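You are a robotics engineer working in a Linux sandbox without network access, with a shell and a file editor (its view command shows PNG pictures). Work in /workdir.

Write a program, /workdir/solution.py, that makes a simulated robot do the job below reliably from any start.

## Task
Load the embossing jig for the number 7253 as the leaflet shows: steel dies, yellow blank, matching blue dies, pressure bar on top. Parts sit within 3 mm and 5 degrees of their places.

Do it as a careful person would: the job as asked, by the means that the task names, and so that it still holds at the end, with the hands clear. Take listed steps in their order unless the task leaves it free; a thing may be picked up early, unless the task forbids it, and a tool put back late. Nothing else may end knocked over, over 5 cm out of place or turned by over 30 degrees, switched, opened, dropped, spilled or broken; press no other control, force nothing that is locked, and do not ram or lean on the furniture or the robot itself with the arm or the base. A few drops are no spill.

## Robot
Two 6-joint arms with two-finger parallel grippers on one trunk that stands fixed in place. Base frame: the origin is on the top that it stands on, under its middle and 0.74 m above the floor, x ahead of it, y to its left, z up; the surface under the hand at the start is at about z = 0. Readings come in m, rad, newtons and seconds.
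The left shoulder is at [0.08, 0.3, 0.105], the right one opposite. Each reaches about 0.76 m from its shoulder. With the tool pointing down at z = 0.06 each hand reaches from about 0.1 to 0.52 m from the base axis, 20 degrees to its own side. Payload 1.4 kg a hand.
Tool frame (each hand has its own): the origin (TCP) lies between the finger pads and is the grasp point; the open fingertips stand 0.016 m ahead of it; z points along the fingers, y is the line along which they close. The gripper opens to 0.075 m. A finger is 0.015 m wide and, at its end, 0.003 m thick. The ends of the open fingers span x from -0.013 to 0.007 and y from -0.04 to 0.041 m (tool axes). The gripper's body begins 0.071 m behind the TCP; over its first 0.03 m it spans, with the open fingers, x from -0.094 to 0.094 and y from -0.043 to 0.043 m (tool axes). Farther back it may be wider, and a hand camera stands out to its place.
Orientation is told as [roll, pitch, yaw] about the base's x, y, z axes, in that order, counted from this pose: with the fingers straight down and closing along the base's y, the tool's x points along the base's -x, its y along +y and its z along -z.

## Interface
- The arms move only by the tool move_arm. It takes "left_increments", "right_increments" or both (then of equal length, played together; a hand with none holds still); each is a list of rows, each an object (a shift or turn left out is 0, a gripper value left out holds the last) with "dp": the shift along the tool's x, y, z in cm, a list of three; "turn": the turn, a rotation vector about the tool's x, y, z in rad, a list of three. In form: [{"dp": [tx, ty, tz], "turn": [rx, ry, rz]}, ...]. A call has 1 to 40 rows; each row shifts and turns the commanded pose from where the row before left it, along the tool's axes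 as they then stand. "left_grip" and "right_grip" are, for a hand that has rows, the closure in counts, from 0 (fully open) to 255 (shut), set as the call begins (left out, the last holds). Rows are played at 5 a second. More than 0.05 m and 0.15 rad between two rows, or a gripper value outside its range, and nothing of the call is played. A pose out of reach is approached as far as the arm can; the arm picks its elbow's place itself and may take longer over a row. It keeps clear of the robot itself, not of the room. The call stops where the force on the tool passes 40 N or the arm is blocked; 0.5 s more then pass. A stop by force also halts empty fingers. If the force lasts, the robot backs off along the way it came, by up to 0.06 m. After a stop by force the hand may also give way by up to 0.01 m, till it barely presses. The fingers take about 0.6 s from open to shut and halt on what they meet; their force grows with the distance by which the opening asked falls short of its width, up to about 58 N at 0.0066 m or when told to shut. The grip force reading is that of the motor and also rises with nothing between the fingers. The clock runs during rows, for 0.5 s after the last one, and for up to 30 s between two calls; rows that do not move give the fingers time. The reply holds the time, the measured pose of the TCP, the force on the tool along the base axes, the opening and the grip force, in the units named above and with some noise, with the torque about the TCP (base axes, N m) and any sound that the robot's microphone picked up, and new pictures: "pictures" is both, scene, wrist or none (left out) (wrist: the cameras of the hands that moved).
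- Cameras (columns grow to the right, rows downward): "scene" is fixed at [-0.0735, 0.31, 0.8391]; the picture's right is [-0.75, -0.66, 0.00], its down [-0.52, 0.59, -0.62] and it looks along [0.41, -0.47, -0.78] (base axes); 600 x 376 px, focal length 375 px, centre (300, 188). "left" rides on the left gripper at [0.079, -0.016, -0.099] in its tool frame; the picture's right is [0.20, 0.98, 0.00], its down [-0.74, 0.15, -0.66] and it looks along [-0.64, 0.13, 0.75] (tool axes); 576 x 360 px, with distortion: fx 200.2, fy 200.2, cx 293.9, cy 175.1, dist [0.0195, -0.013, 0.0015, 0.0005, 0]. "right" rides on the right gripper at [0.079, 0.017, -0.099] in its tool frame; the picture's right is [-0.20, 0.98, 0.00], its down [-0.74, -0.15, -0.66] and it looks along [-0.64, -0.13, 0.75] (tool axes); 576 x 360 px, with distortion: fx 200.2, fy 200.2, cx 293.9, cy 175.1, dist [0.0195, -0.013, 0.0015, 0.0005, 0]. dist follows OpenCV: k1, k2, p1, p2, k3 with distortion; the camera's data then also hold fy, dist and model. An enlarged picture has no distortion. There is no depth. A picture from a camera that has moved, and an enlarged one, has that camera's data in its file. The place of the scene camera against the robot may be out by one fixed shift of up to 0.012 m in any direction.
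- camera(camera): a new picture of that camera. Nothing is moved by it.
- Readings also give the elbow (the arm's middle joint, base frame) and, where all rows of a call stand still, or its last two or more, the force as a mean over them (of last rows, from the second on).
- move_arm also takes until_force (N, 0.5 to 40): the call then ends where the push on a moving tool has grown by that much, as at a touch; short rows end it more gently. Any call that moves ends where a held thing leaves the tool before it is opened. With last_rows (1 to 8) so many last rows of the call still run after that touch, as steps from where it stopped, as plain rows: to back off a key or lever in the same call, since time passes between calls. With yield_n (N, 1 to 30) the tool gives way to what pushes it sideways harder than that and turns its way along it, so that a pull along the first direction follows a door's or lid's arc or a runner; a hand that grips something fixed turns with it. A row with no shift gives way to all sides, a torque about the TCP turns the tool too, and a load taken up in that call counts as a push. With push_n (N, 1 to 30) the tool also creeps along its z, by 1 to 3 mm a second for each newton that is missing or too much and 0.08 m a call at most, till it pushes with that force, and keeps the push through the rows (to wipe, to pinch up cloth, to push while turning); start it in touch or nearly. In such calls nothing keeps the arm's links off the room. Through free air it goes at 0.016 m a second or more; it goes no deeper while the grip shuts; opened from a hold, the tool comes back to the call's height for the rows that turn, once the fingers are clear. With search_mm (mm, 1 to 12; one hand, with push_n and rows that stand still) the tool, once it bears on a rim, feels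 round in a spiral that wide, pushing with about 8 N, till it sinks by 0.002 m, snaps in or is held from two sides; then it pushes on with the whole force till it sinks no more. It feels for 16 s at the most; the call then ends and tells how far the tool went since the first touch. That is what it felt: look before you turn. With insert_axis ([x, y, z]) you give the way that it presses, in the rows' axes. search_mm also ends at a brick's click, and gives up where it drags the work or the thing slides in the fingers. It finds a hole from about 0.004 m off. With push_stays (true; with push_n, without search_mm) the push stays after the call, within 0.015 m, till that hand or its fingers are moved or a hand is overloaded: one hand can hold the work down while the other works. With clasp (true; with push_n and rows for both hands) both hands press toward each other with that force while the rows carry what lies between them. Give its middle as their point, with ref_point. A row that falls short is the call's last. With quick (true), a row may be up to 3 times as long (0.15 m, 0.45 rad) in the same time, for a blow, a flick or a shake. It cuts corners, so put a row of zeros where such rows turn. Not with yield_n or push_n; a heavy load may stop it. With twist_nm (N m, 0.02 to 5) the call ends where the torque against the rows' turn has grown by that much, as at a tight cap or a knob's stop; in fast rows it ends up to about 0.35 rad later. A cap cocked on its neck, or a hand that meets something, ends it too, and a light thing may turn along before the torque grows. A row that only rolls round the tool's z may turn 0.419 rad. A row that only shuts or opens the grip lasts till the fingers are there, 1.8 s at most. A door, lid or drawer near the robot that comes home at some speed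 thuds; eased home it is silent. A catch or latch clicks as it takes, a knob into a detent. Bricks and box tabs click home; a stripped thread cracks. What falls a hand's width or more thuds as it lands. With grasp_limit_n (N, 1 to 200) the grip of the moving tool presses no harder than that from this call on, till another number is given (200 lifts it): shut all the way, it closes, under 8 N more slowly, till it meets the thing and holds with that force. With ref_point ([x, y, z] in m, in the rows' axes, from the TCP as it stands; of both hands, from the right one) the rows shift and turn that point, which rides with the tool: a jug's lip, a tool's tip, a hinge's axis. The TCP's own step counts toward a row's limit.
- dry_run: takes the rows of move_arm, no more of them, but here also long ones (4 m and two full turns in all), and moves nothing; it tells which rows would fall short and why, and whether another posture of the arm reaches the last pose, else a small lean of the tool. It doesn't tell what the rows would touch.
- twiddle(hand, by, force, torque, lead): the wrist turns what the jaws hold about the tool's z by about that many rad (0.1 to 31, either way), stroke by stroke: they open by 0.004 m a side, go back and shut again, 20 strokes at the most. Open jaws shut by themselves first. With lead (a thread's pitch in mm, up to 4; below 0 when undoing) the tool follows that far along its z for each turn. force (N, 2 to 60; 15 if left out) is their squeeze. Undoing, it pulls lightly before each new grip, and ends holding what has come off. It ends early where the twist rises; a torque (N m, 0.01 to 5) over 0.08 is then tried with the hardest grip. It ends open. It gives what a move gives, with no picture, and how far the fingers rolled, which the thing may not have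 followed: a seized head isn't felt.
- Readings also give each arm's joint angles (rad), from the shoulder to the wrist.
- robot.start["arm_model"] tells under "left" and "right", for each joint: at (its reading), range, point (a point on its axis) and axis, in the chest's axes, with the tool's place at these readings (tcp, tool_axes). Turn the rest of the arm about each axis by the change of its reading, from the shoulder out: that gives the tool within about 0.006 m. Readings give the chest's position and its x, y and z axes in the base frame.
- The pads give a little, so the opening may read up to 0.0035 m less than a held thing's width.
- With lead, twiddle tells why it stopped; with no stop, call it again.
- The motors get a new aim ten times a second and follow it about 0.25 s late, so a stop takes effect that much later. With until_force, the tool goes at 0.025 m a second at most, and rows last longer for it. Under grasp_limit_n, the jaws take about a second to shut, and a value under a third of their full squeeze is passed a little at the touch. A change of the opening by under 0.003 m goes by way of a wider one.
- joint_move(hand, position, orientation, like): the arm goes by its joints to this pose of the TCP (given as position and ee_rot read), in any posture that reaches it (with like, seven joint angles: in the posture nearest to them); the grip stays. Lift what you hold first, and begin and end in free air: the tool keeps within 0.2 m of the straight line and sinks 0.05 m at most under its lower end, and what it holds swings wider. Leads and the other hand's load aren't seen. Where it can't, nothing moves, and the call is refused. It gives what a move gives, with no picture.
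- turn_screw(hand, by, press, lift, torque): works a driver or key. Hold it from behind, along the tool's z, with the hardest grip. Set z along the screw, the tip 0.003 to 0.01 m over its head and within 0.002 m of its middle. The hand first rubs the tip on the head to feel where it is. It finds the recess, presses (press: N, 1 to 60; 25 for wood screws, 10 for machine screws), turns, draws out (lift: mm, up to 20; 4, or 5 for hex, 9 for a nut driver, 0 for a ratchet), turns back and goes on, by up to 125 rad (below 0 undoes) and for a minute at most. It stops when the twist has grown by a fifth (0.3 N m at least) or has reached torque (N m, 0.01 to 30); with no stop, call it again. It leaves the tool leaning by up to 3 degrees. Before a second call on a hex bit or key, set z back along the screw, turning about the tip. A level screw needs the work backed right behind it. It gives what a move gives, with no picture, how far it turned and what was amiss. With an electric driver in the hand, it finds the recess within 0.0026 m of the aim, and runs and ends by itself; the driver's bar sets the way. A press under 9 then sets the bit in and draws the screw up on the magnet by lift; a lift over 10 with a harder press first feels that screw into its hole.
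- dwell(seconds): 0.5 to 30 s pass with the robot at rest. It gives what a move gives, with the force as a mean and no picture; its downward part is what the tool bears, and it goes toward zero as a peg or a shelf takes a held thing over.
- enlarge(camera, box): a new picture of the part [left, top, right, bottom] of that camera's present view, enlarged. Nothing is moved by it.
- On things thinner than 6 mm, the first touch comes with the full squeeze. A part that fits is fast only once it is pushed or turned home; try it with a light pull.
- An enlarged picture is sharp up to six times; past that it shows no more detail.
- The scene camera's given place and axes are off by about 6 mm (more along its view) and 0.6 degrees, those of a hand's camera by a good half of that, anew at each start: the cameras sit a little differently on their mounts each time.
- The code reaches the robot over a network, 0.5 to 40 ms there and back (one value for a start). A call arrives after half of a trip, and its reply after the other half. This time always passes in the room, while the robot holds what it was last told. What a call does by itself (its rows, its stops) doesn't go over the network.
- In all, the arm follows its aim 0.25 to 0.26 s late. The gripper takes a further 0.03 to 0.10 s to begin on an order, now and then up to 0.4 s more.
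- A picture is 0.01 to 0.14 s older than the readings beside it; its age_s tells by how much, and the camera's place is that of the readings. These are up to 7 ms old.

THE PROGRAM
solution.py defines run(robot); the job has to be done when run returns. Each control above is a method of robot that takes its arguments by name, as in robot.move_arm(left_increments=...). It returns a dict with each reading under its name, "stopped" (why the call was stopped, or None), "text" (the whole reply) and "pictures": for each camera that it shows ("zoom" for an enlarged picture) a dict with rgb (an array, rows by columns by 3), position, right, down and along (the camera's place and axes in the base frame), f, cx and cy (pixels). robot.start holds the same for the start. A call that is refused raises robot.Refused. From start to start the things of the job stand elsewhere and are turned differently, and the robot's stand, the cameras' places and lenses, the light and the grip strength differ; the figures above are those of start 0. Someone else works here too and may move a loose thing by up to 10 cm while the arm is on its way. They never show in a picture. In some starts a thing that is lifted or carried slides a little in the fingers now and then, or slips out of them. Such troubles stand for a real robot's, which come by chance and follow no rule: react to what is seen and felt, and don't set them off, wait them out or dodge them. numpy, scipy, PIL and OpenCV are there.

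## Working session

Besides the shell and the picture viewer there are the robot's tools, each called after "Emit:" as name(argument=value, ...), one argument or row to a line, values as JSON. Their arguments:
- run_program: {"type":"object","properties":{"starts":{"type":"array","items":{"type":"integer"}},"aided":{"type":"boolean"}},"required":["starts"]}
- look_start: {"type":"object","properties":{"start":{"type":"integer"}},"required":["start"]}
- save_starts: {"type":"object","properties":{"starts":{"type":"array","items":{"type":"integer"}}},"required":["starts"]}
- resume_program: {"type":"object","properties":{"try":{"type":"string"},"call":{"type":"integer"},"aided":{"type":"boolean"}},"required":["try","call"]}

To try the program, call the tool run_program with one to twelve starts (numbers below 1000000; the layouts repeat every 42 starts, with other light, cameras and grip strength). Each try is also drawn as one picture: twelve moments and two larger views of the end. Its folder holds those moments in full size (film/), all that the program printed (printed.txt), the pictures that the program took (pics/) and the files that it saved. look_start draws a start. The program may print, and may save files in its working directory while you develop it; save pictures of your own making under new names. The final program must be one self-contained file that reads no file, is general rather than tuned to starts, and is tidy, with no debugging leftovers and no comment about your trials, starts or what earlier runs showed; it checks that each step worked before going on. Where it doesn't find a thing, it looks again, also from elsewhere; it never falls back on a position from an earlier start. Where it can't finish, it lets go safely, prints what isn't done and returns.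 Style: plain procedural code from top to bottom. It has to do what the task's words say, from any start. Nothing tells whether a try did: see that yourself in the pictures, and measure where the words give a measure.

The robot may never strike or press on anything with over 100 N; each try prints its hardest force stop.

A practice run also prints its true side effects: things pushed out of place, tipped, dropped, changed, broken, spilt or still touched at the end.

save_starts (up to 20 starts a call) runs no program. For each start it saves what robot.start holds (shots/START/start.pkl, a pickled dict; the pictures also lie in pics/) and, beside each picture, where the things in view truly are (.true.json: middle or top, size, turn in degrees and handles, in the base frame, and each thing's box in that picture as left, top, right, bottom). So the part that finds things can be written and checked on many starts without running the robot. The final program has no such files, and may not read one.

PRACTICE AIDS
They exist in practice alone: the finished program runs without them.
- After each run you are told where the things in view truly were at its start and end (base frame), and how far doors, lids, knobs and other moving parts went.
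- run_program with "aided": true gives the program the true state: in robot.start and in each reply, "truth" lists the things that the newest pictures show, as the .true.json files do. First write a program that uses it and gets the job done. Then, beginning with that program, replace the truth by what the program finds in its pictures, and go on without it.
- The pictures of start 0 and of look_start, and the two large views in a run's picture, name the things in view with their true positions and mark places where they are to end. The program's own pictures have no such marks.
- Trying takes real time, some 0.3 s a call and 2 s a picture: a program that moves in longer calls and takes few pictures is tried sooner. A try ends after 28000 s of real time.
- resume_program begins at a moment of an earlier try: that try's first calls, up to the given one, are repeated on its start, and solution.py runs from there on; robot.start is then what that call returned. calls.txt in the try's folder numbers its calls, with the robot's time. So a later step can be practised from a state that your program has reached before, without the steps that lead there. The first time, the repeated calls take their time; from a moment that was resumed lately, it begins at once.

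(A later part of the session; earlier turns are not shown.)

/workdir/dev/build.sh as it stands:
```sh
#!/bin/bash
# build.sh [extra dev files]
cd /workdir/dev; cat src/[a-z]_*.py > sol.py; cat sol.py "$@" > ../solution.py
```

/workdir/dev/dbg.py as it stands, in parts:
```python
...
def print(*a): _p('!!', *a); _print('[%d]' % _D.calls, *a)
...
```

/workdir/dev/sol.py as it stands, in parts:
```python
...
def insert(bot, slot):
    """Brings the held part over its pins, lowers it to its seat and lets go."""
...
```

```bash
cd /workdir/dev; cat src/f_run.py; cat dbg.py opt.py
```

```text
# ---------------------------------------------------------------- picking up

ON_PINS = [0.004, 0.004, 0.004, 0.04, 0.04, 0.04]
# Where a part may have got to in the fingers: shifts along the tool's x and z, and a turn about its y.
SLIDES = [(-0.008, 0, 0), (0.008, 0, 0), (0, 0.005, 0)] + [(0, 0, turn) for turn in (-0.15, 0.15, -0.3, 0.3, -0.5, 0.5)]


def sight(bot, hand, name, first=False):
    """Measures a part from close by."""
    guess = bot.things[name]
    view = look(bot, hand, apply(guess, corners(name, 0.025 if first else 0.01)))
    spread, guesses = ON_TABLE if is_flat(name, guess) else TUMBLED, [guess]
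    if first:
        turns = range(-24, 25, 8) if kind_of(name) in DIES else range(-6, 7, 2)
        guesses = [best_match(view, [name], raised(guess, z), 0.035, turns)[2] for z in (0, -0.012, 0.012)]
    found = max([fit_around(bot, [view], name, frame, spread, 0.007 if first else 0.004, 1 - first) for frame in guesses],
                key=lambda found: found.quality)
    if not (shows(view, name, found) if first else found.quality > 0.42):
        forget(bot, name)
        raise Trouble(f'the {name} does not lie where it was seen')
    frame, z = found.pose, rest_height(name) if found.pose[2, 3] > rest_height(name) / 2 else 0
    if first and is_flat(name, frame) and name != 'bar':
        frame = learn(bot, hand, name, found, z)
    bot.things[name] = lying(*frame[:3, 3], yaw_of(frame)) if is_flat(name, frame) else frame


def squared(name, held):
    """A part's pose in the tool's frame, set square and central between the pads, and how far it may be off that."""
    axis = held[:3, abs(held[1, :2]).argmax()]
    turn = np.cross(axis * np.sign(axis[1]), [0, 1, 0]) * ([0, 0, 1] if name == 'blank' else 1)
    axes = rotation(turn) @ held[:3, :3]
    shifts = [0.04, 0.002, 0.012] if name == 'bar' else [0.006, 0.0007, 0.004]
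    turns = [0.04 if name == 'blank' else 0.01, 0.08, 0.01]
    return pose(axes, held[:3, 3] * [1, 0, 1]), np.sqrt(np.square([shifts, turns]) @ axes ** 2).ravel()


def check_hold(bot):
    """Gives the held part up for lost if the fingers have closed past its width."""
    held = bot.held
    if held and opening(bot, held.hand) < min(held.span, SIZE[kind_of(held.name)][0]) - 0.008:
        bot.held, bot.things[held.name] = None, tool_pose(bot, held.hand) @ held.pose
        forget(bot, held.name)
        grip(bot, held.hand, OPEN if tool_pose(bot, held.hand)[2, 3] > 0.1 else held.span + 0.007)
        raise Trouble(f'the {held.name} has slipped out of the fingers')


def see_held(bot, view=None):
    """Measures how the part lies in the fingers."""
    check_hold(bot)
    held, tool = bot.held, tool_pose(bot, bot.held.hand)
    views = [view or look(bot, held.hand, apply(tool @ held.pose, corners(held.name, 0.015)))]
    if held.name == 'bar':
        holes, middle = apply(held.pose, [[0, y, SIZE['bar'][2]] for y, _ in HOLES['bar']]), held.pose[:3, 3]
        hole = holes[holes[:, 0].argmin()]
        views += [look(bot, held.hand, apply(tool, [point])) for point in (hole, middle + 0.6 * (middle - hole))]
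    guess, spread = squared(held.name, held.pose)
    best = fit(views, held.name, tool @ guess, spread, 0.006 if held.name == 'bar' else 0.004)
    for x, z, turn in SLIDES if best.quality < 0.6 else []:
        found = fit(views, held.name, tool @ pose(ry(turn), [x, 0, z]) @ guess, spread, 0.005)
        best = found if found.quality > best.quality + 0.03 else best
    if best.quality < 0.35:
        raise Trouble(f'the {held.name} cannot be made out in the fingers')
    held.pose = inverse(tool) @ best.pose


def approach(bot, name):
    """Takes a hand over the part; returns the hand and the grasp."""
    hand, grasp = choose_grasp(bot, name)
    planned = bot.things[name]
    bot.failed.append((name, hand, grasp))
    travel(bot, hand, viewpoint(bot, hand, name, grasp), grasp.wide)
    sight(bot, hand, name, first=True)
    if distance(bot.things[name], planned) > 0.03 or np.linalg.norm(turn_of(inverse(planned) @ bot.things[name])) > 0.2:
        bot.failed.pop()
        raise Trouble(f'the {name} has been moved')
    return hand, grasp


def pick(bot, hand, name, grasp):
    if kind_of(name) not in DIES:
        travel(bot, hand, within_reach(bot, hand, bot.things[name] @ raised(grasp.tool, 0.035)))
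        sight(bot, hand, name)
    for height in (0.018, 0.001, 0, 0):
        goal = bot.things[name] @ raised(grasp.tool, height)
        if tool_pose(bot, hand)[2, 3] < goal[2, 3] + 0.001:
            move(bot, hand, [bot.things[name] @ raised(grasp.tool, height + 0.008)], step=0.005)
        lower(bot, hand, goal, 0.005, bot.things[name][:3, 2])
        sight(bot, hand, name)
        miss = (inverse(bot.things[name]) @ tool_pose(bot, hand) - grasp.tool)[:3, 3]
        if np.linalg.norm(miss[:2]) < 0.0035 and -0.003 < miss[2] < 0.0018:
            break
    if np.linalg.norm(miss[:2]) > 0.007 or abs(miss[2]) > 0.004:
        raise Trouble(f'the fingers have not got down beside the {name}')
    in_tool = inverse(tool_pose(bot, hand)) @ bot.things[name]
    grip(bot, hand, 0.0, grasp_limit_n=30 if name == 'blank' else 200)
    if not grasp.span - 0.006 < opening(bot, hand) < grasp.wide - 0.002:
        grip(bot, hand, grasp.wide)
        raise Trouble(f'the fingers have missed the {name}')
    bot.held = SimpleNamespace(name=name, hand=hand, pose=squared(name, in_tool)[0], span=grasp.span)
    lift(bot, hand, 0.028)
    see_held(bot)
    bot.failed.pop()


# ---------------------------------------------------------------- putting down

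# Offsets, along the tool's x and y and in units of the part's play, for one attempt on the pins after another.
ATTEMPTS = [(0, 0), (0, 0), (1, 0), (-1, 0), (0, 0), (0, 0.8), (0, -0.8), (2, 0), (-2, 0)]


def let_go(bot, extra):
    """Opens the fingers by a little and takes them up and away."""
    held = bot.held
    move(bot, held.hand, [raised(tool_pose(bot, held.hand), -0.0005)], free=False)
    bot.things[held.name] = tool_pose(bot, held.hand) @ held.pose
    grip(bot, held.hand, opening(bot, held.hand) + extra)
    bot.held = None
    lift(bot, held.hand, 0.035)


def set_aside(bot):
    """Puts the held part on a free place of the table from which it can go on to the jig."""
    held, refused = bot.held, []
    for place in resting_places(bot, held.hand, held.name, held.pose)[:200]:
        if len(refused) > 5:
            break
        if any(distance(place, other) < 0.06 for other in refused):
            continue
        path = route(bot, held.hand, tool_pose(bot, held.hand), raised(place @ inverse(held.pose), 0.035), held.span,
                     held.name, held.pose)
        refused.append(place)
        if not path or not clear_of_robot(bot, held.hand, path + [place @ inverse(held.pose)]):
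            continue
        travel(bot, held.hand, path[-1])
        see_held(bot)
        lower(bot, held.hand, raised(place @ inverse(held.pose), 0.01), 0.009)
        sink(bot, held.hand, raised(place @ inverse(held.pose), -0.008))
        if (tool_pose(bot, held.hand) @ held.pose)[2, 3] > 0.01:
            lift(bot, held.hand, 0.03)
            continue
        let_go(bot, 0.016)
        frame = bot.things[held.name]
        bot.things[held.name] = lying(*frame[:2, 3], 0, yaw_of(frame))
        return
    raise Trouble(f'there is no free place for the {held.name}')


def see_work(bot, hand, name, frame, doubt):
    """Measures the jig, with a part at this pose on or over it; returns the view of the part."""
    views = [look(bot, hand, apply(frame, corners(name, 0.018))),
             look(bot, hand, apply(bot.things['jig'], corners('jig', 0.015)))]
    bot.things[name] = frame
    found = fit_around(bot, views, 'jig', bot.things['jig'], [0.015, 0.015, 0.006, 0.02, 0.02, 0.04], doubt)
    if found.quality < 0.45:
        forget(bot, 'jig')
        raise Trouble('the jig does not stand where it was seen')
    bot.things['jig'] = learn(bot, hand, 'jig', found, FEET) if doubt > 0.005 else found.pose
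    views[0].pose = tool_pose(bot, hand) @ bot.arms[hand].mount
    return views[0]


def ends_in_jig(bot, name, frame):
    """Where the holes of a part at this pose, or the ends of the blank, lie in the jig's frame."""
    ends = [[0, y, 0] for y, _ in HOLES.get(kind_of(name), [(0.1, 0), (-0.1, 0)])]
    return apply(inverse(bot.things['jig']) @ frame, ends)


def see_both(bot, doubt=0.004):
    """Measures the jig and the held part; returns the heights of the part's ends in the jig's frame."""
    check_hold(bot)
    held = bot.held
    see_held(bot, see_work(bot, held.hand, held.name, tool_pose(bot, held.hand) @ held.pose, doubt))
    return ends_in_jig(bot, held.name, tool_pose(bot, held.hand) @ held.pose)[:, 2]


def pass_tops(bot, slot, top):
    """Steers the held part by sight past the tops of the pins or posts at this height."""
    held = bot.held
    name, hand, play_of = held.name, held.hand, [0.0011 if kind_of(held.name) in DIES else 0.0022, 0.0011]
    for attempt in ATTEMPTS:
        offset = pose(place=tool_pose(bot, hand)[:3, :2] @ np.multiply(attempt, play_of) * [1, 1, 0])
        lower(bot, hand, offset @ over_slot(bot, name, slot, held.pose, top + 0.008), 0.003)
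        see_both(bot)
        lower(bot, hand, offset @ over_slot(bot, name, slot, held.pose, top + 0.002), 0.002)
        move(bot, hand, [offset @ over_slot(bot, name, slot, held.pose, top - 0.008)], step=0.002, rest=2, free=False)
        height = see_both(bot).max()
        if height < top - 0.0035:
            return
        lift(bot, hand, top + HOVER - height)
    raise Trouble(f'the {name} does not find its way over the pins')


def insert(bot, slot):
    """Brings the held part over its pins, lowers it to its seat and lets go."""
    held = bot.held
    travel(bot, held.hand, over_slot(bot, held.name, slot, held.pose))
    see_both(bot, 0.012)
    if slot_for(bot, held.hand, held.name, held.pose, 0.01) is None:
        raise Trouble(f'the {held.name} has turned too far in the fingers')
    for top in tops_for(held.name):
        pass_tops(bot, slot, top)
    for _ in range(3):
        sink(bot, held.hand, over_slot(bot, held.name, slot, held.pose, slot[2, 3] - 0.001))
        if see_both(bot).mean() < slot[2, 3] + 0.003:
            return let_go(bot, 0.007)
        move(bot, held.hand, [raised(tool_pose(bot, held.hand), 0.003)], step=0.002, free=False)
    raise Trouble(f'the {held.name} sticks on the pins')


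def sits(bot, hand, name):
    """Whether a part is seen to sit in its place; if so, it is noted as loaded."""
    slot = min(slots(name), key=lambda slot: abs(wrap(yaw_of(inverse(bot.things[name]) @ bot.things['jig'] @ slot))))
    if distance(bot.things[name], bot.things['jig'] @ slot) > 0.02:
        return False
    view = see_work(bot, hand, name, bot.things[name], 0.008)
    found = fit_thing(bot, [view], name, bot.things[name], ON_PINS, 0.006)
    off = ends_in_jig(bot, name, found.pose) - ends_in_jig(bot, name, bot.things['jig'] @ slot)
    if found.quality < 0.35 or abs(off).max() > (0.0035 if kind_of(name) in DIES else 0.007):
        return False
    bot.loaded[name] = slot
    del bot.things[name]
    return True


# ---------------------------------------------------------------- the job

def back_off(bot):
    """After a trouble: takes a hand that is low up and away."""
    try:
        check_hold(bot)
    except Trouble as trouble:
        print(f'{trouble}.'.capitalize())
    for hand in HANDS:
        if not bot.arms[hand].parked and tool_pose(bot, hand)[2, 3] < 0.1:
            lift(bot, hand, min(0.12 - tool_pose(bot, hand)[2, 3], 0.06))


def try_loading(bot, name):
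    """One go at taking a part toward its place in the jig; returns whether it sits there."""
    find(bot, 'jig')
    if not bot.held:
        find(bot, name)
        hand, grasp = approach(bot, name)
        if sits(bot, hand, name):
            return True
        pick(bot, hand, name, grasp)
    hand = bot.held.hand
    place = slot_for(bot, hand, name, bot.held.pose)
    if place is None:
        set_aside(bot)
        return False
    insert(bot, place[1])
    if sits(bot, hand, name):
        return True
    forget(bot, name)
    raise Trouble(f'the {name} does not sit in its place')


def attempt(bot, step, *arguments):
    """Runs a step and returns its result; after a trouble it backs off and returns None."""
    try:
        return step(bot, *arguments)
    except (Trouble, bot.robot.Refused) as trouble:
        print(f'{trouble}.'.capitalize())
    if step is not back_off:
        attempt(bot, back_off)
    return None


def load(bot, name):
    return any(attempt(bot, try_loading, name) for _ in range(14))


def put_down_anywhere(bot):
    held = bot.held
    sink(bot, held.hand, raised(tool_pose(bot, held.hand), -0.01 - (tool_pose(bot, held.hand) @ held.pose)[2, 3]))
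    let_go(bot, 0.016)


def run(robot):
    bot = new_bot(robot)
    if any(attempt(bot, survey) for _ in range(3)):
        for name in ORDER:
            if not load(bot, name):
                break
    for step in (set_aside, put_down_anywhere):
        if bot.held:
            attempt(bot, step)
    for hand in HANDS:
        attempt(bot, park, hand)
    missing = [name for name in ORDER if name not in bot.loaded]
    print('Not done: ' + ', '.join(missing) + '.' if missing else 'The jig is loaded.')


# ======================= development wrapper =======================
import pickle as _pk, time as _tm, traceback as _tb, os as _os, sys as _sys
np.set_printoptions(precision=1, suppress=True, linewidth=170)
BUDGET = 1500
_D = SimpleNamespace(calls=0, c0=0, n=0, bot=None, t0=_tm.time(), truth={}, log=[])
_print = print
def _p(*a):
    with open('dbg.txt', 'a') as f: _print('[%3d %4.0f]' % (_D.calls, _tm.time() - _D.t0), *a, file=f)
def print(*a): _p('!!', *a); _print('[%d]' % _D.calls, *a)
def _fmt(T): return '%s r%s y%.1f' % (1000 * T[:3, 3], np.degrees([-T[1, 2], T[0, 2]]), np.degrees(yaw_of(T)))
class _R:
    def __init__(s, r): s.r = r; s.start = r.start; s.Refused = r.Refused
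    def __getattr__(s, k):
        f = getattr(s.r, k)
        def g(**a):
            if _D.calls - _D.c0 > BUDGET: _p('BUDGET'); raise SystemExit
            _D.calls += 1; o = f(**a)
            if o.get('truth'): _D.last_truth = o['truth']
            if k == 'dry_run' and 'short' in o['text']: _p('dry', o['text'][:200])
            if k == 'move_arm' and ('sound' in o['text'] or 'short' in o['text'] or o['stopped']): _p('MOVE', o['stopped'], [l for l in o['text'].split('\n') if 'sound' in l or 'short' in l or 'stopped' in l])
            return o
        return g
_play = play
def play(bot, hand, rows, width=None, **o):
    try: _play(bot, hand, rows, width, **o)
    finally: _D.log.append(('move', dict(id=_D.calls, hand=hand, rows=len(rows), cmd=joints_for(hand, bot.arms[hand].command), q=read_joints(bot, hand), F=bot.reading[hand + '_contact_force'], w=opening(bot, hand), t=bot.reading['time_s'], by=_sys._getframe(2).f_code.co_name)))
_look = look
def look(bot, camera, points=None):
    v = _look(bot, camera, points); v.id = _D.calls; v.camera = camera
    d = dict(vars(v)); d.pop('maps'); d['rgb'] = cv2.imencode('.jpg', v.rgb.astype(np.uint8), [cv2.IMWRITE_JPEG_QUALITY, 98, cv2.IMWRITE_JPEG_SAMPLING_FACTOR, cv2.IMWRITE_JPEG_SAMPLING_FACTOR_444])[1]; d['clear'] = cv2.imencode('.png', v.clear.astype(np.uint8))[1]
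    d['truth'] = getattr(_D, 'last_truth', None); d['cast'] = bot.lenses[camera].cast.copy()
    if camera in HANDS: d.update(tool=tool_pose(bot, camera), q=read_joints(bot, camera), side=bot.arms[camera].side.copy(), width=opening(bot, camera))
    _D.log.append(('view', d)); return v
_fit = fit
def fit(views, name, guess, spread, doubt, riders={}, screens={}):
    f = _fit(views, name, guess, spread, doubt, riders, screens)
    _D.log.append(('fit', dict(views=[v.id for v in views], poses=[v.pose.copy() for v in views], name=name, guess=guess, spread=spread, doubt=doubt, riders=dict(riders), screens=dict(screens), pose=f.pose, quality=f.quality, by=[n for n in (_sys._getframe(i).f_code.co_name for i in (2, 3, 4, 5)) if n not in ('fit_thing', 'fit_around', '<listcomp>')][0], error=getattr(f, 'error', None))))
    if VERBOSE > 1: _p('   fit', name, 'q%.2f' % f.quality, getattr(f, 'count', 0), _fmt(f.pose), 'moved', 1000 * (f.pose - guess)[:3, 3])
    return f
_KIND = {'steel': 'steel die', 'blue': 'nylon die', 'blank': 'plate blank', 'bar': 'pressure bar', 'jig': 'embossing jig'}
def _true(name, T):
    t = getattr(_D, 'last_truth', None)
    if isinstance(t, dict): t = t.get('things')
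    c = [x for x in t or [] if x['name'] == _KIND[kind_of(name)]]
    if not c: return ''
    x = min(c, key=lambda x: np.linalg.norm(np.array(x['centre']) - T[:3, 3]))
    return 'TRUE[%d %d z%d y%d t%d]' % (1000 * x['centre'][0], 1000 * x['centre'][1], 1000 * x['foot_top_z'][0], x['yaw'], x['tilt'])
def _wrap(name, after):
    f = globals()[name]
    def g(*a, **k):
        r = f(*a, **k); after(r, *a, **k); return r
    globals()[name] = g
VERBOSE = 1
_wrap('find_mount', lambda r, b, h: _p('mount', h, 1000 * b.arms[h].mount[:3, 3]))
_wrap('calibrate', lambda r, b, h: _p('calib', h, np.degrees(b.model[11 * HANDS.index(h):][:8]), 1000 * arm_shift(b.model, h), _fmt(b.things['jig'])))
_wrap('choose_grasp', lambda r, b, n: _p('GRASP', n, r[0], 'cost %.1f span %.0f' % (r[1].cost, r[1].span * 1000), 'z-axis', 100 * r[1].tool[:3, 2], 'at', _fmt(b.things[n])))
_wrap('see_held', lambda r, b, v=None: None if v is not None else _p(' held', 1000 * b.held.pose[:3, 3], np.degrees(turn_of(b.held.pose @ pose(DOWN @ rz(np.pi / 2 * round(yaw_of(inverse(b.held.pose) @ pose(DOWN)) / (np.pi / 2)))))), 'w%.1f' % (1000 * opening(b, b.held.hand))))
def _both(r, b, d=0):
    T = inverse(b.things['jig']) @ tool_pose(b, b.held.hand) @ b.held.pose
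    s = min(slots(b.held.name), key=lambda s: np.linalg.norm(s[:2, :2] - T[:2, :2])); fs = [e for k, e in _D.log[-60:] if k == 'fit' and e['views'][0] >= _D.calls - 3]
    _p(' both z', 1000 * r, 'rel', _fmt(inverse(s) @ T), 'q', *['%.2f' % max(e['quality'] for e in fs if e['name'] == n) for n in ('jig', b.held.name)], 'Fz %.0f' % b.reading[b.held.hand + '_contact_force'][2], 'in', 1000 * b.held.pose[:3, 3], _true(b.held.name, tool_pose(b, b.held.hand) @ b.held.pose))
_wrap('see_both', _both)
_wrap('sight', lambda r, b, h, n, first=False: _p(' sight', _fmt(b.things[n]), _true(n, b.things[n]), 'tool', 1000 * (inverse(b.things[n]) @ tool_pose(b, h))[:3, 3], 'q%.2f' % _D.log[-1][1]['quality']))
_wrap('set_aside', lambda r, b: _p(' aside'))
_wrap('sits', lambda r, b, h, n: r and _p('SEATED', n, _fmt(inverse(b.things['jig'] @ b.loaded[n]) @ _D.log[-1][1]['pose']), 'q%.2f' % _D.log[-1][1]['quality'], 'jig', _fmt(b.things['jig']), _true('jig', b.things['jig'])))
_wrap('search_near', lambda r, b, c, n: _p(' NEAR', c, n, *((_fmt(b.things[n]), 'tilt %.0f' % np.degrees(tilt_of(b.things[n])), _true(n, b.things[n])) if n in b.things else ('none', _true(n, b.traces[n]))), 'q%.2f' % _D.log[-1][1]['quality']))
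def _state(bot, tag):
    d = dict(vars(bot)); d['robot'] = None; d['reading'] = {k: v for k, v in bot.reading.items() if k != 'pictures'}; d['failed'] = []
    _pk.dump((d, _D.calls), open('state_%s.pkl' % tag.replace(' ', ''), 'wb'))
_wrap('new_bot', lambda r, x: setattr(_D, 'bot', r))
def _after_survey(r, b):
    for n, T in b.things.items(): _p('  thing', n, _fmt(T)) if VERBOSE > 0 else None
    _p('survey found', len(b.things)); cv2.imwrite('floor.png', np.clip(obstacles(b, [], 0) * 2500, 0, 255).astype(np.uint8).T[::-1, ::-1])
_wrap('survey', _after_survey)
_load = load
def load(bot, name):
    if name in bot.loaded: return True
    if STOP == name: raise SystemExit
    _state(bot, name); _p('=== LOAD', name, 'call', _D.calls); return _load(bot, name)
_run = run
RESUME = None; STOP = None
def run(robot):
    global new_bot, survey
    robot = _R(robot); _D.t0 = _tm.time()
    if RESUME:
        d, _D.calls = _pk.load(open(RESUME, 'rb')); bot = SimpleNamespace(**d); bot.robot = robot; _D.bot = bot; _D.c0 = _D.calls
        new_bot = lambda r: bot; survey = lambda b: True
    try: _run(robot)
    except SystemExit: pass
    except Exception: print(_tb.format_exc())
    _p('end'); _state(_D.bot, 'end'); _pk.dump(_D.log, open('log.pkl', 'wb'))
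VERBOSE=1; STOP=None; BUDGET=900
```

```bash
cd /workdir/dev; ./build.sh dbg.py opt.py; python3 -c "import sys; sys.path.insert(0,'/workdir'); import solution; print('ok')"
```

```text
ok
```

Emit:
run_program(
  starts=[0,1,2,3,5,10,17,7],
  aided=true,
)

```text
start 0: the program ran to its end; ended at 703 s after 623 calls; force stops 0; side effects: none; picture: runs/020_start0/film.png
truly, at the start (base frame, m): embossing jig middle [0.249, -0.104, 0.036], turned -140.0 degrees; plate blank middle [0.518, 0.061, 0.019], turned -85.0 degrees; pressure bar middle [0.486, -0.231, 0.007], turned 119.0 degrees; steel die middle [0.383, 0.083, 0.008], turned -63.0 degrees; steel die middle [0.26, 0.234, 0.008], turned -21.0 degrees; steel die middle [0.173, 0.172, 0.008], turned 118.0 degrees; steel die middle [0.291, 0.092, 0.008], turned -133.0 degrees; nylon die middle [0.187, -0.326, 0.007], turned 47.0 degrees; nylon die middle [0.515, -0.419, 0.007], turned 105.0 degrees; nylon die middle [0.298, -0.462, 0.007], turned 147.0 degrees; nylon die middle [0.194, -0.415, 0.007], turned 76.0 degrees; reflective tape roll middle [0.61, 0.33, 0.013], turned -180.0 degrees; wooden batten middle [0.518, 0.061, 0.009], turned -85.0 degrees; reflective tape roll middle [0.62, 0.45, 0.013], turned -180.0 degrees; printing screen middle [0.405, 0.59, 0.01], turned -87.0 degrees; reflective tape roll middle [0.71, 0.28, 0.013], turned 180.0 degrees
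truly, at the end (base frame, m): embossing jig middle [0.249, -0.104, 0.036], turned -140.0 degrees; plate blank middle [0.248, -0.104, 0.037], turned -139.0 degrees; pressure bar middle [0.249, -0.104, 0.059], turned -139.0 degrees; steel die middle [0.306, -0.055, 0.029], turned -139.0 degrees; steel die middle [0.268, -0.088, 0.029], turned -139.0 degrees; steel die middle [0.23, -0.12, 0.029], turned -140.0 degrees; steel die middle [0.192, -0.152, 0.029], turned -140.0 degrees; nylon die middle [0.306, -0.055, 0.045], turned -139.0 degrees; nylon die middle [0.268, -0.088, 0.045], turned -139.0 degrees; nylon die middle [0.23, -0.12, 0.045], turned -139.0 degrees; nylon die middle [0.192, -0.153, 0.045], turned -140.0 degrees; printing screen middle [0.405, 0.59, 0.01], turned -87.0 degrees
[361] The right arm was stopped: stopped in row 32 (right hand): the arm was blocked (arm near the robot's body); the commanded pose is now the measured one.
[612] The bar does not sit in its place.
[623] The jig is loaded.

start 1: the program ran to its end; ended at 730 s after 680 calls; force stops 0; side effects: none; picture: runs/020_start1/film.png
truly, at the start (base frame, m): embossing jig middle [0.324, -0.024, 0.036], turned -109.0 degrees; plate blank middle [0.491, 0.138, 0.019], turned -95.0 degrees; pressure bar middle [0.517, -0.129, 0.007], turned 104.0 degrees; steel die middle [0.263, 0.272, 0.008], turned -29.0 degrees; steel die middle [0.424, 0.293, 0.008], turned -112.0 degrees; steel die middle [0.292, 0.183, 0.008], turned 178.0 degrees; steel die middle [0.138, 0.006, 0.008], turned 43.0 degrees; nylon die middle [0.391, -0.295, 0.007], turned -157.0 degrees; nylon die middle [0.486, -0.36, 0.007], turned 80.0 degrees; nylon die middle [0.436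, -0.434, 0.007], turned 43.0 degrees; nylon die middle [0.232, -0.304, 0.007], turned -97.0 degrees; wooden batten middle [0.491, 0.138, 0.009], turned -95.0 degrees; reflective tape roll middle [0.61, 0.43, 0.013], turned -180.0 degrees; reflective tape roll middle [0.62, -0.46, 0.013], turned 180.0 degrees; reflective tape roll middle [0.71, 0.38, 0.013], turned 180.0 degrees; reflective tape roll middle [0.62, 0.55, 0.013], turned -180.0 degrees
truly, at the end (base frame, m): embossing jig middle [0.324, -0.024, 0.036], turned -109.0 degrees; plate blank middle [0.323, -0.025, 0.037], turned -109.0 degrees; pressure bar middle [0.325, -0.024, 0.059], turned 71.0 degrees; steel die middle [0.348, 0.047, 0.029], turned -109.0 degrees; steel die middle [0.332, -0.001, 0.029], turned -109.0 degrees; steel die middle [0.316, -0.048, 0.029], turned -109.0 degrees; steel die middle [0.3, -0.095, 0.029], turned -109.0 degrees; nylon die middle [0.348, 0.047, 0.045], turned -109.0 degrees; nylon die middle [0.332, 0.0, 0.045], turned -109.0 degrees; nylon die middle [0.316, -0.048, 0.045], turned -109.0 degrees; nylon die middle [0.3, -0.095, 0.045], turned -109.0 degrees; printing screen middle [0.405, 0.69, 0.01], turned -87.0 degrees
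[659] The bar does not sit in its place.
[661] No hand can take the bar where it lies.
[669] The bar does not lie where it was seen.
[680] The jig is loaded.

start 2: the program ran to its end; ended at 817 s after 718 calls; force stops 0; side effects: none; picture: runs/020_start2/film.png
truly, at the start (base frame, m): embossing jig middle [0.345, -0.03, 0.036], turned -90.0 degrees; plate blank middle [0.488, 0.168, 0.019], turned -99.0 degrees; pressure bar middle [0.506, -0.163, 0.007], turned 79.0 degrees; steel die middle [0.214, 0.048, 0.008], turned -68.0 degrees; steel die middle [0.294, 0.262, 0.008], turned 113.0 degrees; steel die middle [0.318, 0.177, 0.008], turned 118.0 degrees; steel die middle [0.174, 0.17, 0.008], turned 170.0 degrees; nylon die middle [0.121, -0.067, 0.007], turned -36.0 degrees; nylon die middle [0.257, -0.323, 0.007], turned 179.0 degrees; nylon die middle [0.293, -0.459, 0.007], turned 149.0 degrees; nylon die middle [0.214, -0.018, 0.007], turned 94.0 degrees; wooden batten middle [0.488, 0.168, 0.009], turned -99.0 degrees; reflective tape roll middle [0.61, 0.43, 0.013], turned -180.0 degrees; reflective tape roll middle [0.62, -0.46, 0.013], turned 180.0 degrees; reflective tape roll middle [0.71, 0.38, 0.013], turned 180.0 degrees; reflective tape roll middle [0.62, 0.55, 0.013], turned -180.0 degrees
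truly, at the end (base frame, m): embossing jig middle [0.345, -0.03, 0.036], turned -90.0 degrees; plate blank middle [0.344, -0.031, 0.037], turned -90.0 degrees; pressure bar middle [0.345, -0.03, 0.059], turned 90.0 degrees; steel die middle [0.345, 0.045, 0.029], turned -90.0 degrees; steel die middle [0.345, -0.005, 0.029], turned -90.0 degrees; steel die middle [0.345, -0.055, 0.029], turned -90.0 degrees; nylon die middle [0.345, 0.045, 0.045], turned -90.0 degrees; nylon die middle [0.345, -0.005, 0.045], turned -90.0 degrees; nylon die middle [0.345, -0.055, 0.045], turned -90.0 degrees; nylon die middle [0.345, -0.105, 0.045], turned -90.0 degrees; printing screen middle [0.405, 0.69, 0.01], turned -87.0 degrees
[541] The blue 2 does not lie where it was seen.
[718] The jig is loaded.

start 3: the program ran to its end; ended at 794 s after 674 calls; force stops 0; side effects: none; picture: runs/020_start3/film.png
truly, at the start (base frame, m): embossing jig middle [0.249, -0.062, 0.036], turned -15.0 degrees; plate blank middle [0.453, 0.164, 0.019], turned -97.0 degrees; pressure bar middle [0.448, -0.16, 0.007], turned -89.0 degrees; steel die middle [0.192, 0.083, 0.008], turned -52.0 degrees; steel die middle [0.357, 0.18, 0.008], turned -15.0 degrees; steel die middle [0.297, 0.29, 0.008], turned 21.0 degrees; nylon die middle [0.493, -0.155, 0.007], turned -175.0 degrees; nylon die middle [0.268, -0.263, 0.007], turned 142.0 degrees; nylon die middle [0.171, -0.211, 0.007], turned 38.0 degrees; nylon die middle [0.352, -0.378, 0.007], turned -60.0 degrees; reflective tape roll middle [0.57, -0.41, 0.013], turned 180.0 degrees; reflective tape roll middle [0.56, 0.48, 0.013], turned -180.0 degrees; reflective tape roll middle [0.56, -0.52,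 0.013], turned 180.0 degrees; reflective tape roll middle [0.67, -0.36, 0.013], turned 180.0 degrees; reflective tape roll middle [0.66, 0.43, 0.013], turned 180.0 degrees; reflective tape roll middle [0.69, -0.255, 0.013], turned 180.0 degrees
truly, at the end (base frame, m): embossing jig middle [0.249, -0.062, 0.036], turned -15.0 degrees; plate blank middle [0.249, -0.063, 0.037], turned -15.0 degrees; pressure bar middle [0.249, -0.062, 0.059], turned 165.0 degrees; steel die middle [0.177, -0.042, 0.029], turned -15.0 degrees; steel die middle [0.225, -0.056, 0.029], turned -15.0 degrees; steel die middle [0.273, -0.068, 0.029], turned -15.0 degrees; steel die middle [0.321, -0.081, 0.029], turned -15.0 degrees; nylon die middle [0.176, -0.043, 0.045], turned -15.0 degrees; nylon die middle [0.225, -0.055, 0.045], turned -15.0 degrees; nylon die middle [0.273, -0.069, 0.045], turned -15.0 degrees; nylon die middle [0.321, -0.081, 0.045], turned -15.0 degrees; printing screen middle [0.355, 0.74, 0.01], turned -87.0 degrees; reflective tape roll middle [0.56, 0.48, 0.013], turned -180.0 degrees; reflective tape roll middle [0.56, -0.52, 0.013], turned 180.0 degrees; reflective tape roll middle [0.57, 0.6, 0.013], turned -180.0 degrees
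[213] The steel 5 has slipped out of the fingers.
[234] The steel 5 has slipped out of the fingers.
[301] The steel 3 has slipped out of the fingers.
[323] The left arm was stopped: stopped in row 13 (left hand): the held thing left the tool; the commanded pose is now the measured one.
[324] The steel 3 has slipped out of the fingers.
[674] The jig is loaded.

start 5: the program ran to its end; ended at 885 s after 901 calls; force stops 0; side effects: np upper is still touched; picture: runs/020_start5/film.png
truly, at the start (base frame, m): embossing jig middle [0.345, -0.03, 0.036], turned -90.0 degrees; plate blank middle [0.475, 0.113, 0.019], turned -69.0 degrees; pressure bar middle [0.497, -0.144, 0.007], turned -113.0 degrees; steel die middle [0.437, 0.304, 0.008], turned -175.0 degrees; steel die middle [0.34, 0.182, 0.008], turned 144.0 degrees; steel die middle [0.233, 0.022, 0.008], turned 77.0 degrees; steel die middle [0.233, 0.326, 0.008], turned 17.0 degrees; nylon die middle [0.229, -0.054, 0.007], turned -77.0 degrees; nylon die middle [0.4, -0.382, 0.007], turned -38.0 degrees; nylon die middle [0.299, -0.418, 0.007], turned -81.0 degrees; nylon die middle [0.25, -0.158, 0.007], turned 4.0 degrees; wooden batten middle [0.475, 0.113, 0.009], turned -69.0 degrees; reflective tape roll middle [0.61, 0.43, 0.013], turned -180.0 degrees; reflective tape roll middle [0.62, -0.46, 0.013], turned 180.0 degrees; reflective tape roll middle [0.71, 0.38, 0.013], turned 180.0 degrees; reflective tape roll middle [0.62, 0.55, 0.013], turned -180.0 degrees
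truly, at the end (base frame, m): embossing jig middle [0.345, -0.03, 0.036], turned -90.0 degrees; plate blank middle [0.344, -0.031, 0.037], turned -90.0 degrees; pressure bar middle [0.497, -0.144, 0.007], turned -113.0 degrees; steel die middle [0.345, 0.045, 0.029], turned -91.0 degrees; steel die middle [0.345, -0.005, 0.029], turned -90.0 degrees; steel die middle [0.345, -0.055, 0.029], turned -90.0 degrees; steel die middle [0.345, -0.105, 0.029], turned -90.0 degrees; nylon die middle [0.345, 0.045, 0.064], turned -90.0 degrees; nylon die middle [0.4, -0.382, 0.007], turned -38.0 degrees; nylon die middle [0.299, -0.418, 0.007], turned -81.0 degrees; wooden batten middle [0.475, 0.113, 0.009], turned -69.0 degrees; embossing leaflet middle [0.679, -0.032, 0.133], turned -89.0 degrees
[442] The blank sticks on the pins.
[484] The blank sticks on the pins.
[527] The blank sticks on the pins.
[568] The blank sticks on the pins.
[607] The blank sticks on the pins.
[648] The blank sticks on the pins.
[690] The blank sticks on the pins.
[732] The blank sticks on the pins.
[774] The blank sticks on the pins.
[818] The blank sticks on the pins.

start 10: the program ran to its end; ended at 1063 s after 901 calls; force stops 0; side effects: none; picture: runs/020_start10/film.png
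truly, at the start (base frame, m): embossing jig middle [0.301, 0.243, 0.036], turned 73.0 degrees; plate blank middle [0.539, 0.086, 0.019], turned -132.0 degrees; pressure bar middle [0.261, -0.113, 0.007], turned 41.0 degrees; steel die middle [0.492, 0.393, 0.008], turned 133.0 degrees; steel die middle [0.529, 0.228, 0.008], turned -59.0 degrees; steel die middle [0.356, 0.497, 0.008], turned 120.0 degrees; steel die middle [0.688, 0.311, 0.008], turned 76.0 degrees; nylon die middle [0.408, 0.088, 0.007], turned 47.0 degrees; nylon die middle [0.135, 0.09, 0.007], turned 60.0 degrees; nylon die middle [0.119, -0.14, 0.007], turned 104.0 degrees; nylon die middle [0.214, 0.006, 0.007], turned 107.0 degrees; reflective tape roll middle [0.255, -0.339, 0.013], turned 135.0 degrees; reflective tape roll middle [0.361, -0.375, 0.013], turned 135.0 degrees; reflective tape roll middle [0.449, -0.315, 0.013], turned 135.0 degrees; reflective tape roll middle [0.269, -0.453, 0.013], turned 135.0 degrees; reflective tape roll middle [0.17, -0.41, 0.013], turned 135.0 degrees
truly, at the end (base frame, m): embossing jig middle [0.301, 0.243, 0.036], turned 73.0 degrees; plate blank middle [0.539, 0.086, 0.019], turned -132.0 degrees; pressure bar middle [0.261, -0.113, 0.007], turned 41.0 degrees; steel die middle [0.279, 0.171, 0.029], turned 73.0 degrees; steel die middle [0.294, 0.219, 0.029], turned 73.0 degrees; steel die middle [0.359, 0.468, 0.016], turned -1.0 degrees; steel die middle [0.688, 0.311, 0.008], turned 76.0 degrees; nylon die middle [0.408, 0.088, 0.007], turned 47.0 degrees; nylon die middle [0.135, 0.09, 0.007], turned 60.0 degrees; nylon die middle [0.119, -0.14, 0.007], turned 104.0 degrees; nylon die middle [0.214, 0.006, 0.007], turned 107.0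 degrees; reflective tape roll middle [0.255, -0.339, 0.013], turned 135.0 degrees; reflective tape roll middle [0.361, -0.375, 0.013], turned 135.0 degrees; reflective tape roll middle [0.449, -0.315, 0.013], turned 135.0 degrees; reflective tape roll middle [0.17, -0.41, 0.013], turned 135.0 degrees; reflective tape roll middle [0.269, -0.453, 0.013], turned 135.0 degrees
[122] The steel 2 has been moved.
[216] The left arm was stopped: stopped in row 11 (left hand): the held thing left the tool; the commanded pose is now the measured one.
[217] The steel 5 has slipped out of the fingers.
[343] The steel 5 is nowhere to be seen.
[463] The steel 5 is nowhere to be seen.
[582] The steel 5 is nowhere to be seen.
[702] The steel 5 is nowhere to be seen.
[821] The steel 5 is nowhere to be seen.

start 17: the program ran to its end; ended at 876 s after 901 calls; force stops 0; side effects: np blank is still touched; picture: runs/020_start17/film.png
truly, at the start (base frame, m): embossing jig middle [0.339, 0.276, 0.036], turned 118.0 degrees; plate blank middle [0.601, 0.192, 0.019], turned -115.0 degrees; pressure bar middle [0.328, -0.123, 0.007], turned -147.0 degrees; steel die middle [0.519, 0.382, 0.008], turned 135.0 degrees; steel die middle [0.437, 0.458, 0.008], turned 126.0 degrees; steel die middle [0.528, 0.304, 0.008], turned -57.0 degrees; steel die middle [0.64, 0.381, 0.008], turned 14.0 degrees; nylon die middle [0.221, 0.135, 0.007], turned 100.0 degrees; nylon die middle [0.207, -0.07, 0.007], turned 142.0 degrees; nylon die middle [0.266, 0.062, 0.007], turned -66.0 degrees; nylon die middle [0.076, 0.121, 0.007], turned -135.0 degrees; reflective tape roll middle [0.255, -0.339, 0.013], turned 135.0 degrees; reflective tape roll middle [0.361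, -0.375, 0.013], turned 135.0 degrees; reflective tape roll middle [0.449, -0.315, 0.013], turned 135.0 degrees; reflective tape roll middle [0.269, -0.453, 0.013], turned 135.0 degrees; reflective tape roll middle [0.17, -0.41, 0.013], turned 135.0 degrees
truly, at the end (base frame, m): embossing jig middle [0.339, 0.276, 0.036], turned 118.0 degrees; plate blank middle [0.34, 0.275, 0.063], turned 117.0 degrees; pressure bar middle [0.328, -0.123, 0.007], turned -147.0 degrees; steel die middle [0.374, 0.209, 0.029], turned 117.0 degrees; steel die middle [0.351, 0.253, 0.029], turned 118.0 degrees; steel die middle [0.328, 0.298, 0.029], turned 118.0 degrees; steel die middle [0.305, 0.342, 0.029], turned 118.0 degrees; nylon die middle [0.221, 0.135, 0.007], turned 100.0 degrees; nylon die middle [0.207, -0.07, 0.007], turned 142.0 degrees; nylon die middle [0.266, 0.062, 0.007], turned -66.0 degrees; nylon die middle [0.076, 0.121, 0.007], turned -135.0 degrees; reflective tape roll middle [0.17, -0.41, 0.013], turned 135.0 degrees; reflective tape roll middle [0.269, -0.453, 0.013], turned 135.0 degrees; reflective tape roll middle [0.255, -0.339, 0.013], turned 135.0 degrees; reflective tape roll middle [0.361, -0.375, 0.013], turned 135.0 degrees; wooden batten middle [0.601, 0.192, 0.009], turned -115.0 degrees
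[77] The steel 7 does not lie where it was seen.
[470] The blank does not find its way over the pins.
[580] The blank does not find its way over the pins.
[686] The blank does not find its way over the pins.
[837] The blank does not find its way over the pins.

start 7: the program ran to its end; ended at 451 s after 324 calls; force stops 0; side effects: none; picture: runs/020_start7/film.png
truly, at the start (base frame, m): embossing jig middle [0.239, -0.156, 0.036], turned -88.0 degrees; plate blank middle [0.463, 0.089, 0.019], turned -79.0 degrees; pressure bar middle [0.474, -0.305, 0.007], turned 111.0 degrees; steel die middle [0.369, -0.056, 0.008], turned -95.0 degrees; steel die middle [0.276, 0.293, 0.008], turned 9.0 degrees; steel die middle [0.363, -0.26, 0.008], turned -131.0 degrees; steel die middle [0.544, 0.015, 0.008], turned -12.0 degrees; nylon die middle [0.423, -0.517, 0.007], turned -110.0 degrees; nylon die middle [0.314, -0.378, 0.007], turned -161.0 degrees; nylon die middle [0.354, -0.123, 0.007], turned -78.0 degrees; nylon die middle [0.222, -0.409, 0.007], turned -28.0 degrees; reflective tape roll middle [0.61, 0.33, 0.013], turned -180.0 degrees; wooden batten middle [0.463, 0.089, 0.009], turned -79.0 degrees; reflective tape roll middle [0.62, 0.45, 0.013], turned -180.0 degrees; printing screen middle [0.405, 0.59, 0.01], turned -87.0 degrees; embossing leaflet middle [0.679, -0.13, 0.133], turned -90.0 degrees
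truly, at the end (base frame, m): embossing jig middle [0.239, -0.156, 0.036], turned -88.0 degrees; plate blank middle [0.463, 0.089, 0.019], turned -79.0 degrees; pressure bar middle [0.474, -0.305, 0.007], turned 111.0 degrees; steel die middle [0.237, -0.081, 0.029], turned -88.0 degrees; steel die middle [0.238, -0.131, 0.029], turned -88.0 degrees; steel die middle [0.24, -0.181, 0.029], turned -88.0 degrees; steel die middle [0.316, 0.002, 0.008], turned -121.0 degrees; nylon die middle [0.423, -0.517, 0.007], turned -110.0 degrees; nylon die middle [0.314, -0.378, 0.007], turned -161.0 degrees; nylon die middle [0.354, -0.123, 0.007], turned -78.0 degrees; nylon die middle [0.222, -0.409, 0.007], turned -28.0 degrees; printing screen middle [0.405, 0.59, 0.01], turned -87.0 degrees
[247] The steel 3 cannot be made out in the fingers.
[251] The steel 3 cannot be made out in the fingers.
[255] The steel 3 cannot be made out in the fingers.
[259] The steel 3 cannot be made out in the fingers.
[263] The steel 3 cannot be made out in the fingers.
[267] The steel 3 cannot be made out in the fingers.
[271] The steel 3 cannot be made out in the fingers.
[275] The steel 3 cannot be made out in the fingers.
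[279] The steel 3 cannot be made out in the fingers.
[283] The steel 3 cannot be made out in the fingers.
[287] The steel 3 cannot be made out in the fingers.
[291] The steel 3 cannot be made out in the fingers.
[295] The steel 3 cannot be made out in the fingers.
[299] The steel 3 cannot be made out in the fingers.
[303] The steel 3 cannot be made out in the fingers.
[324] Not done: steel 3, blank, blue 7, blue 2, blue 5, blue 3, bar.
```

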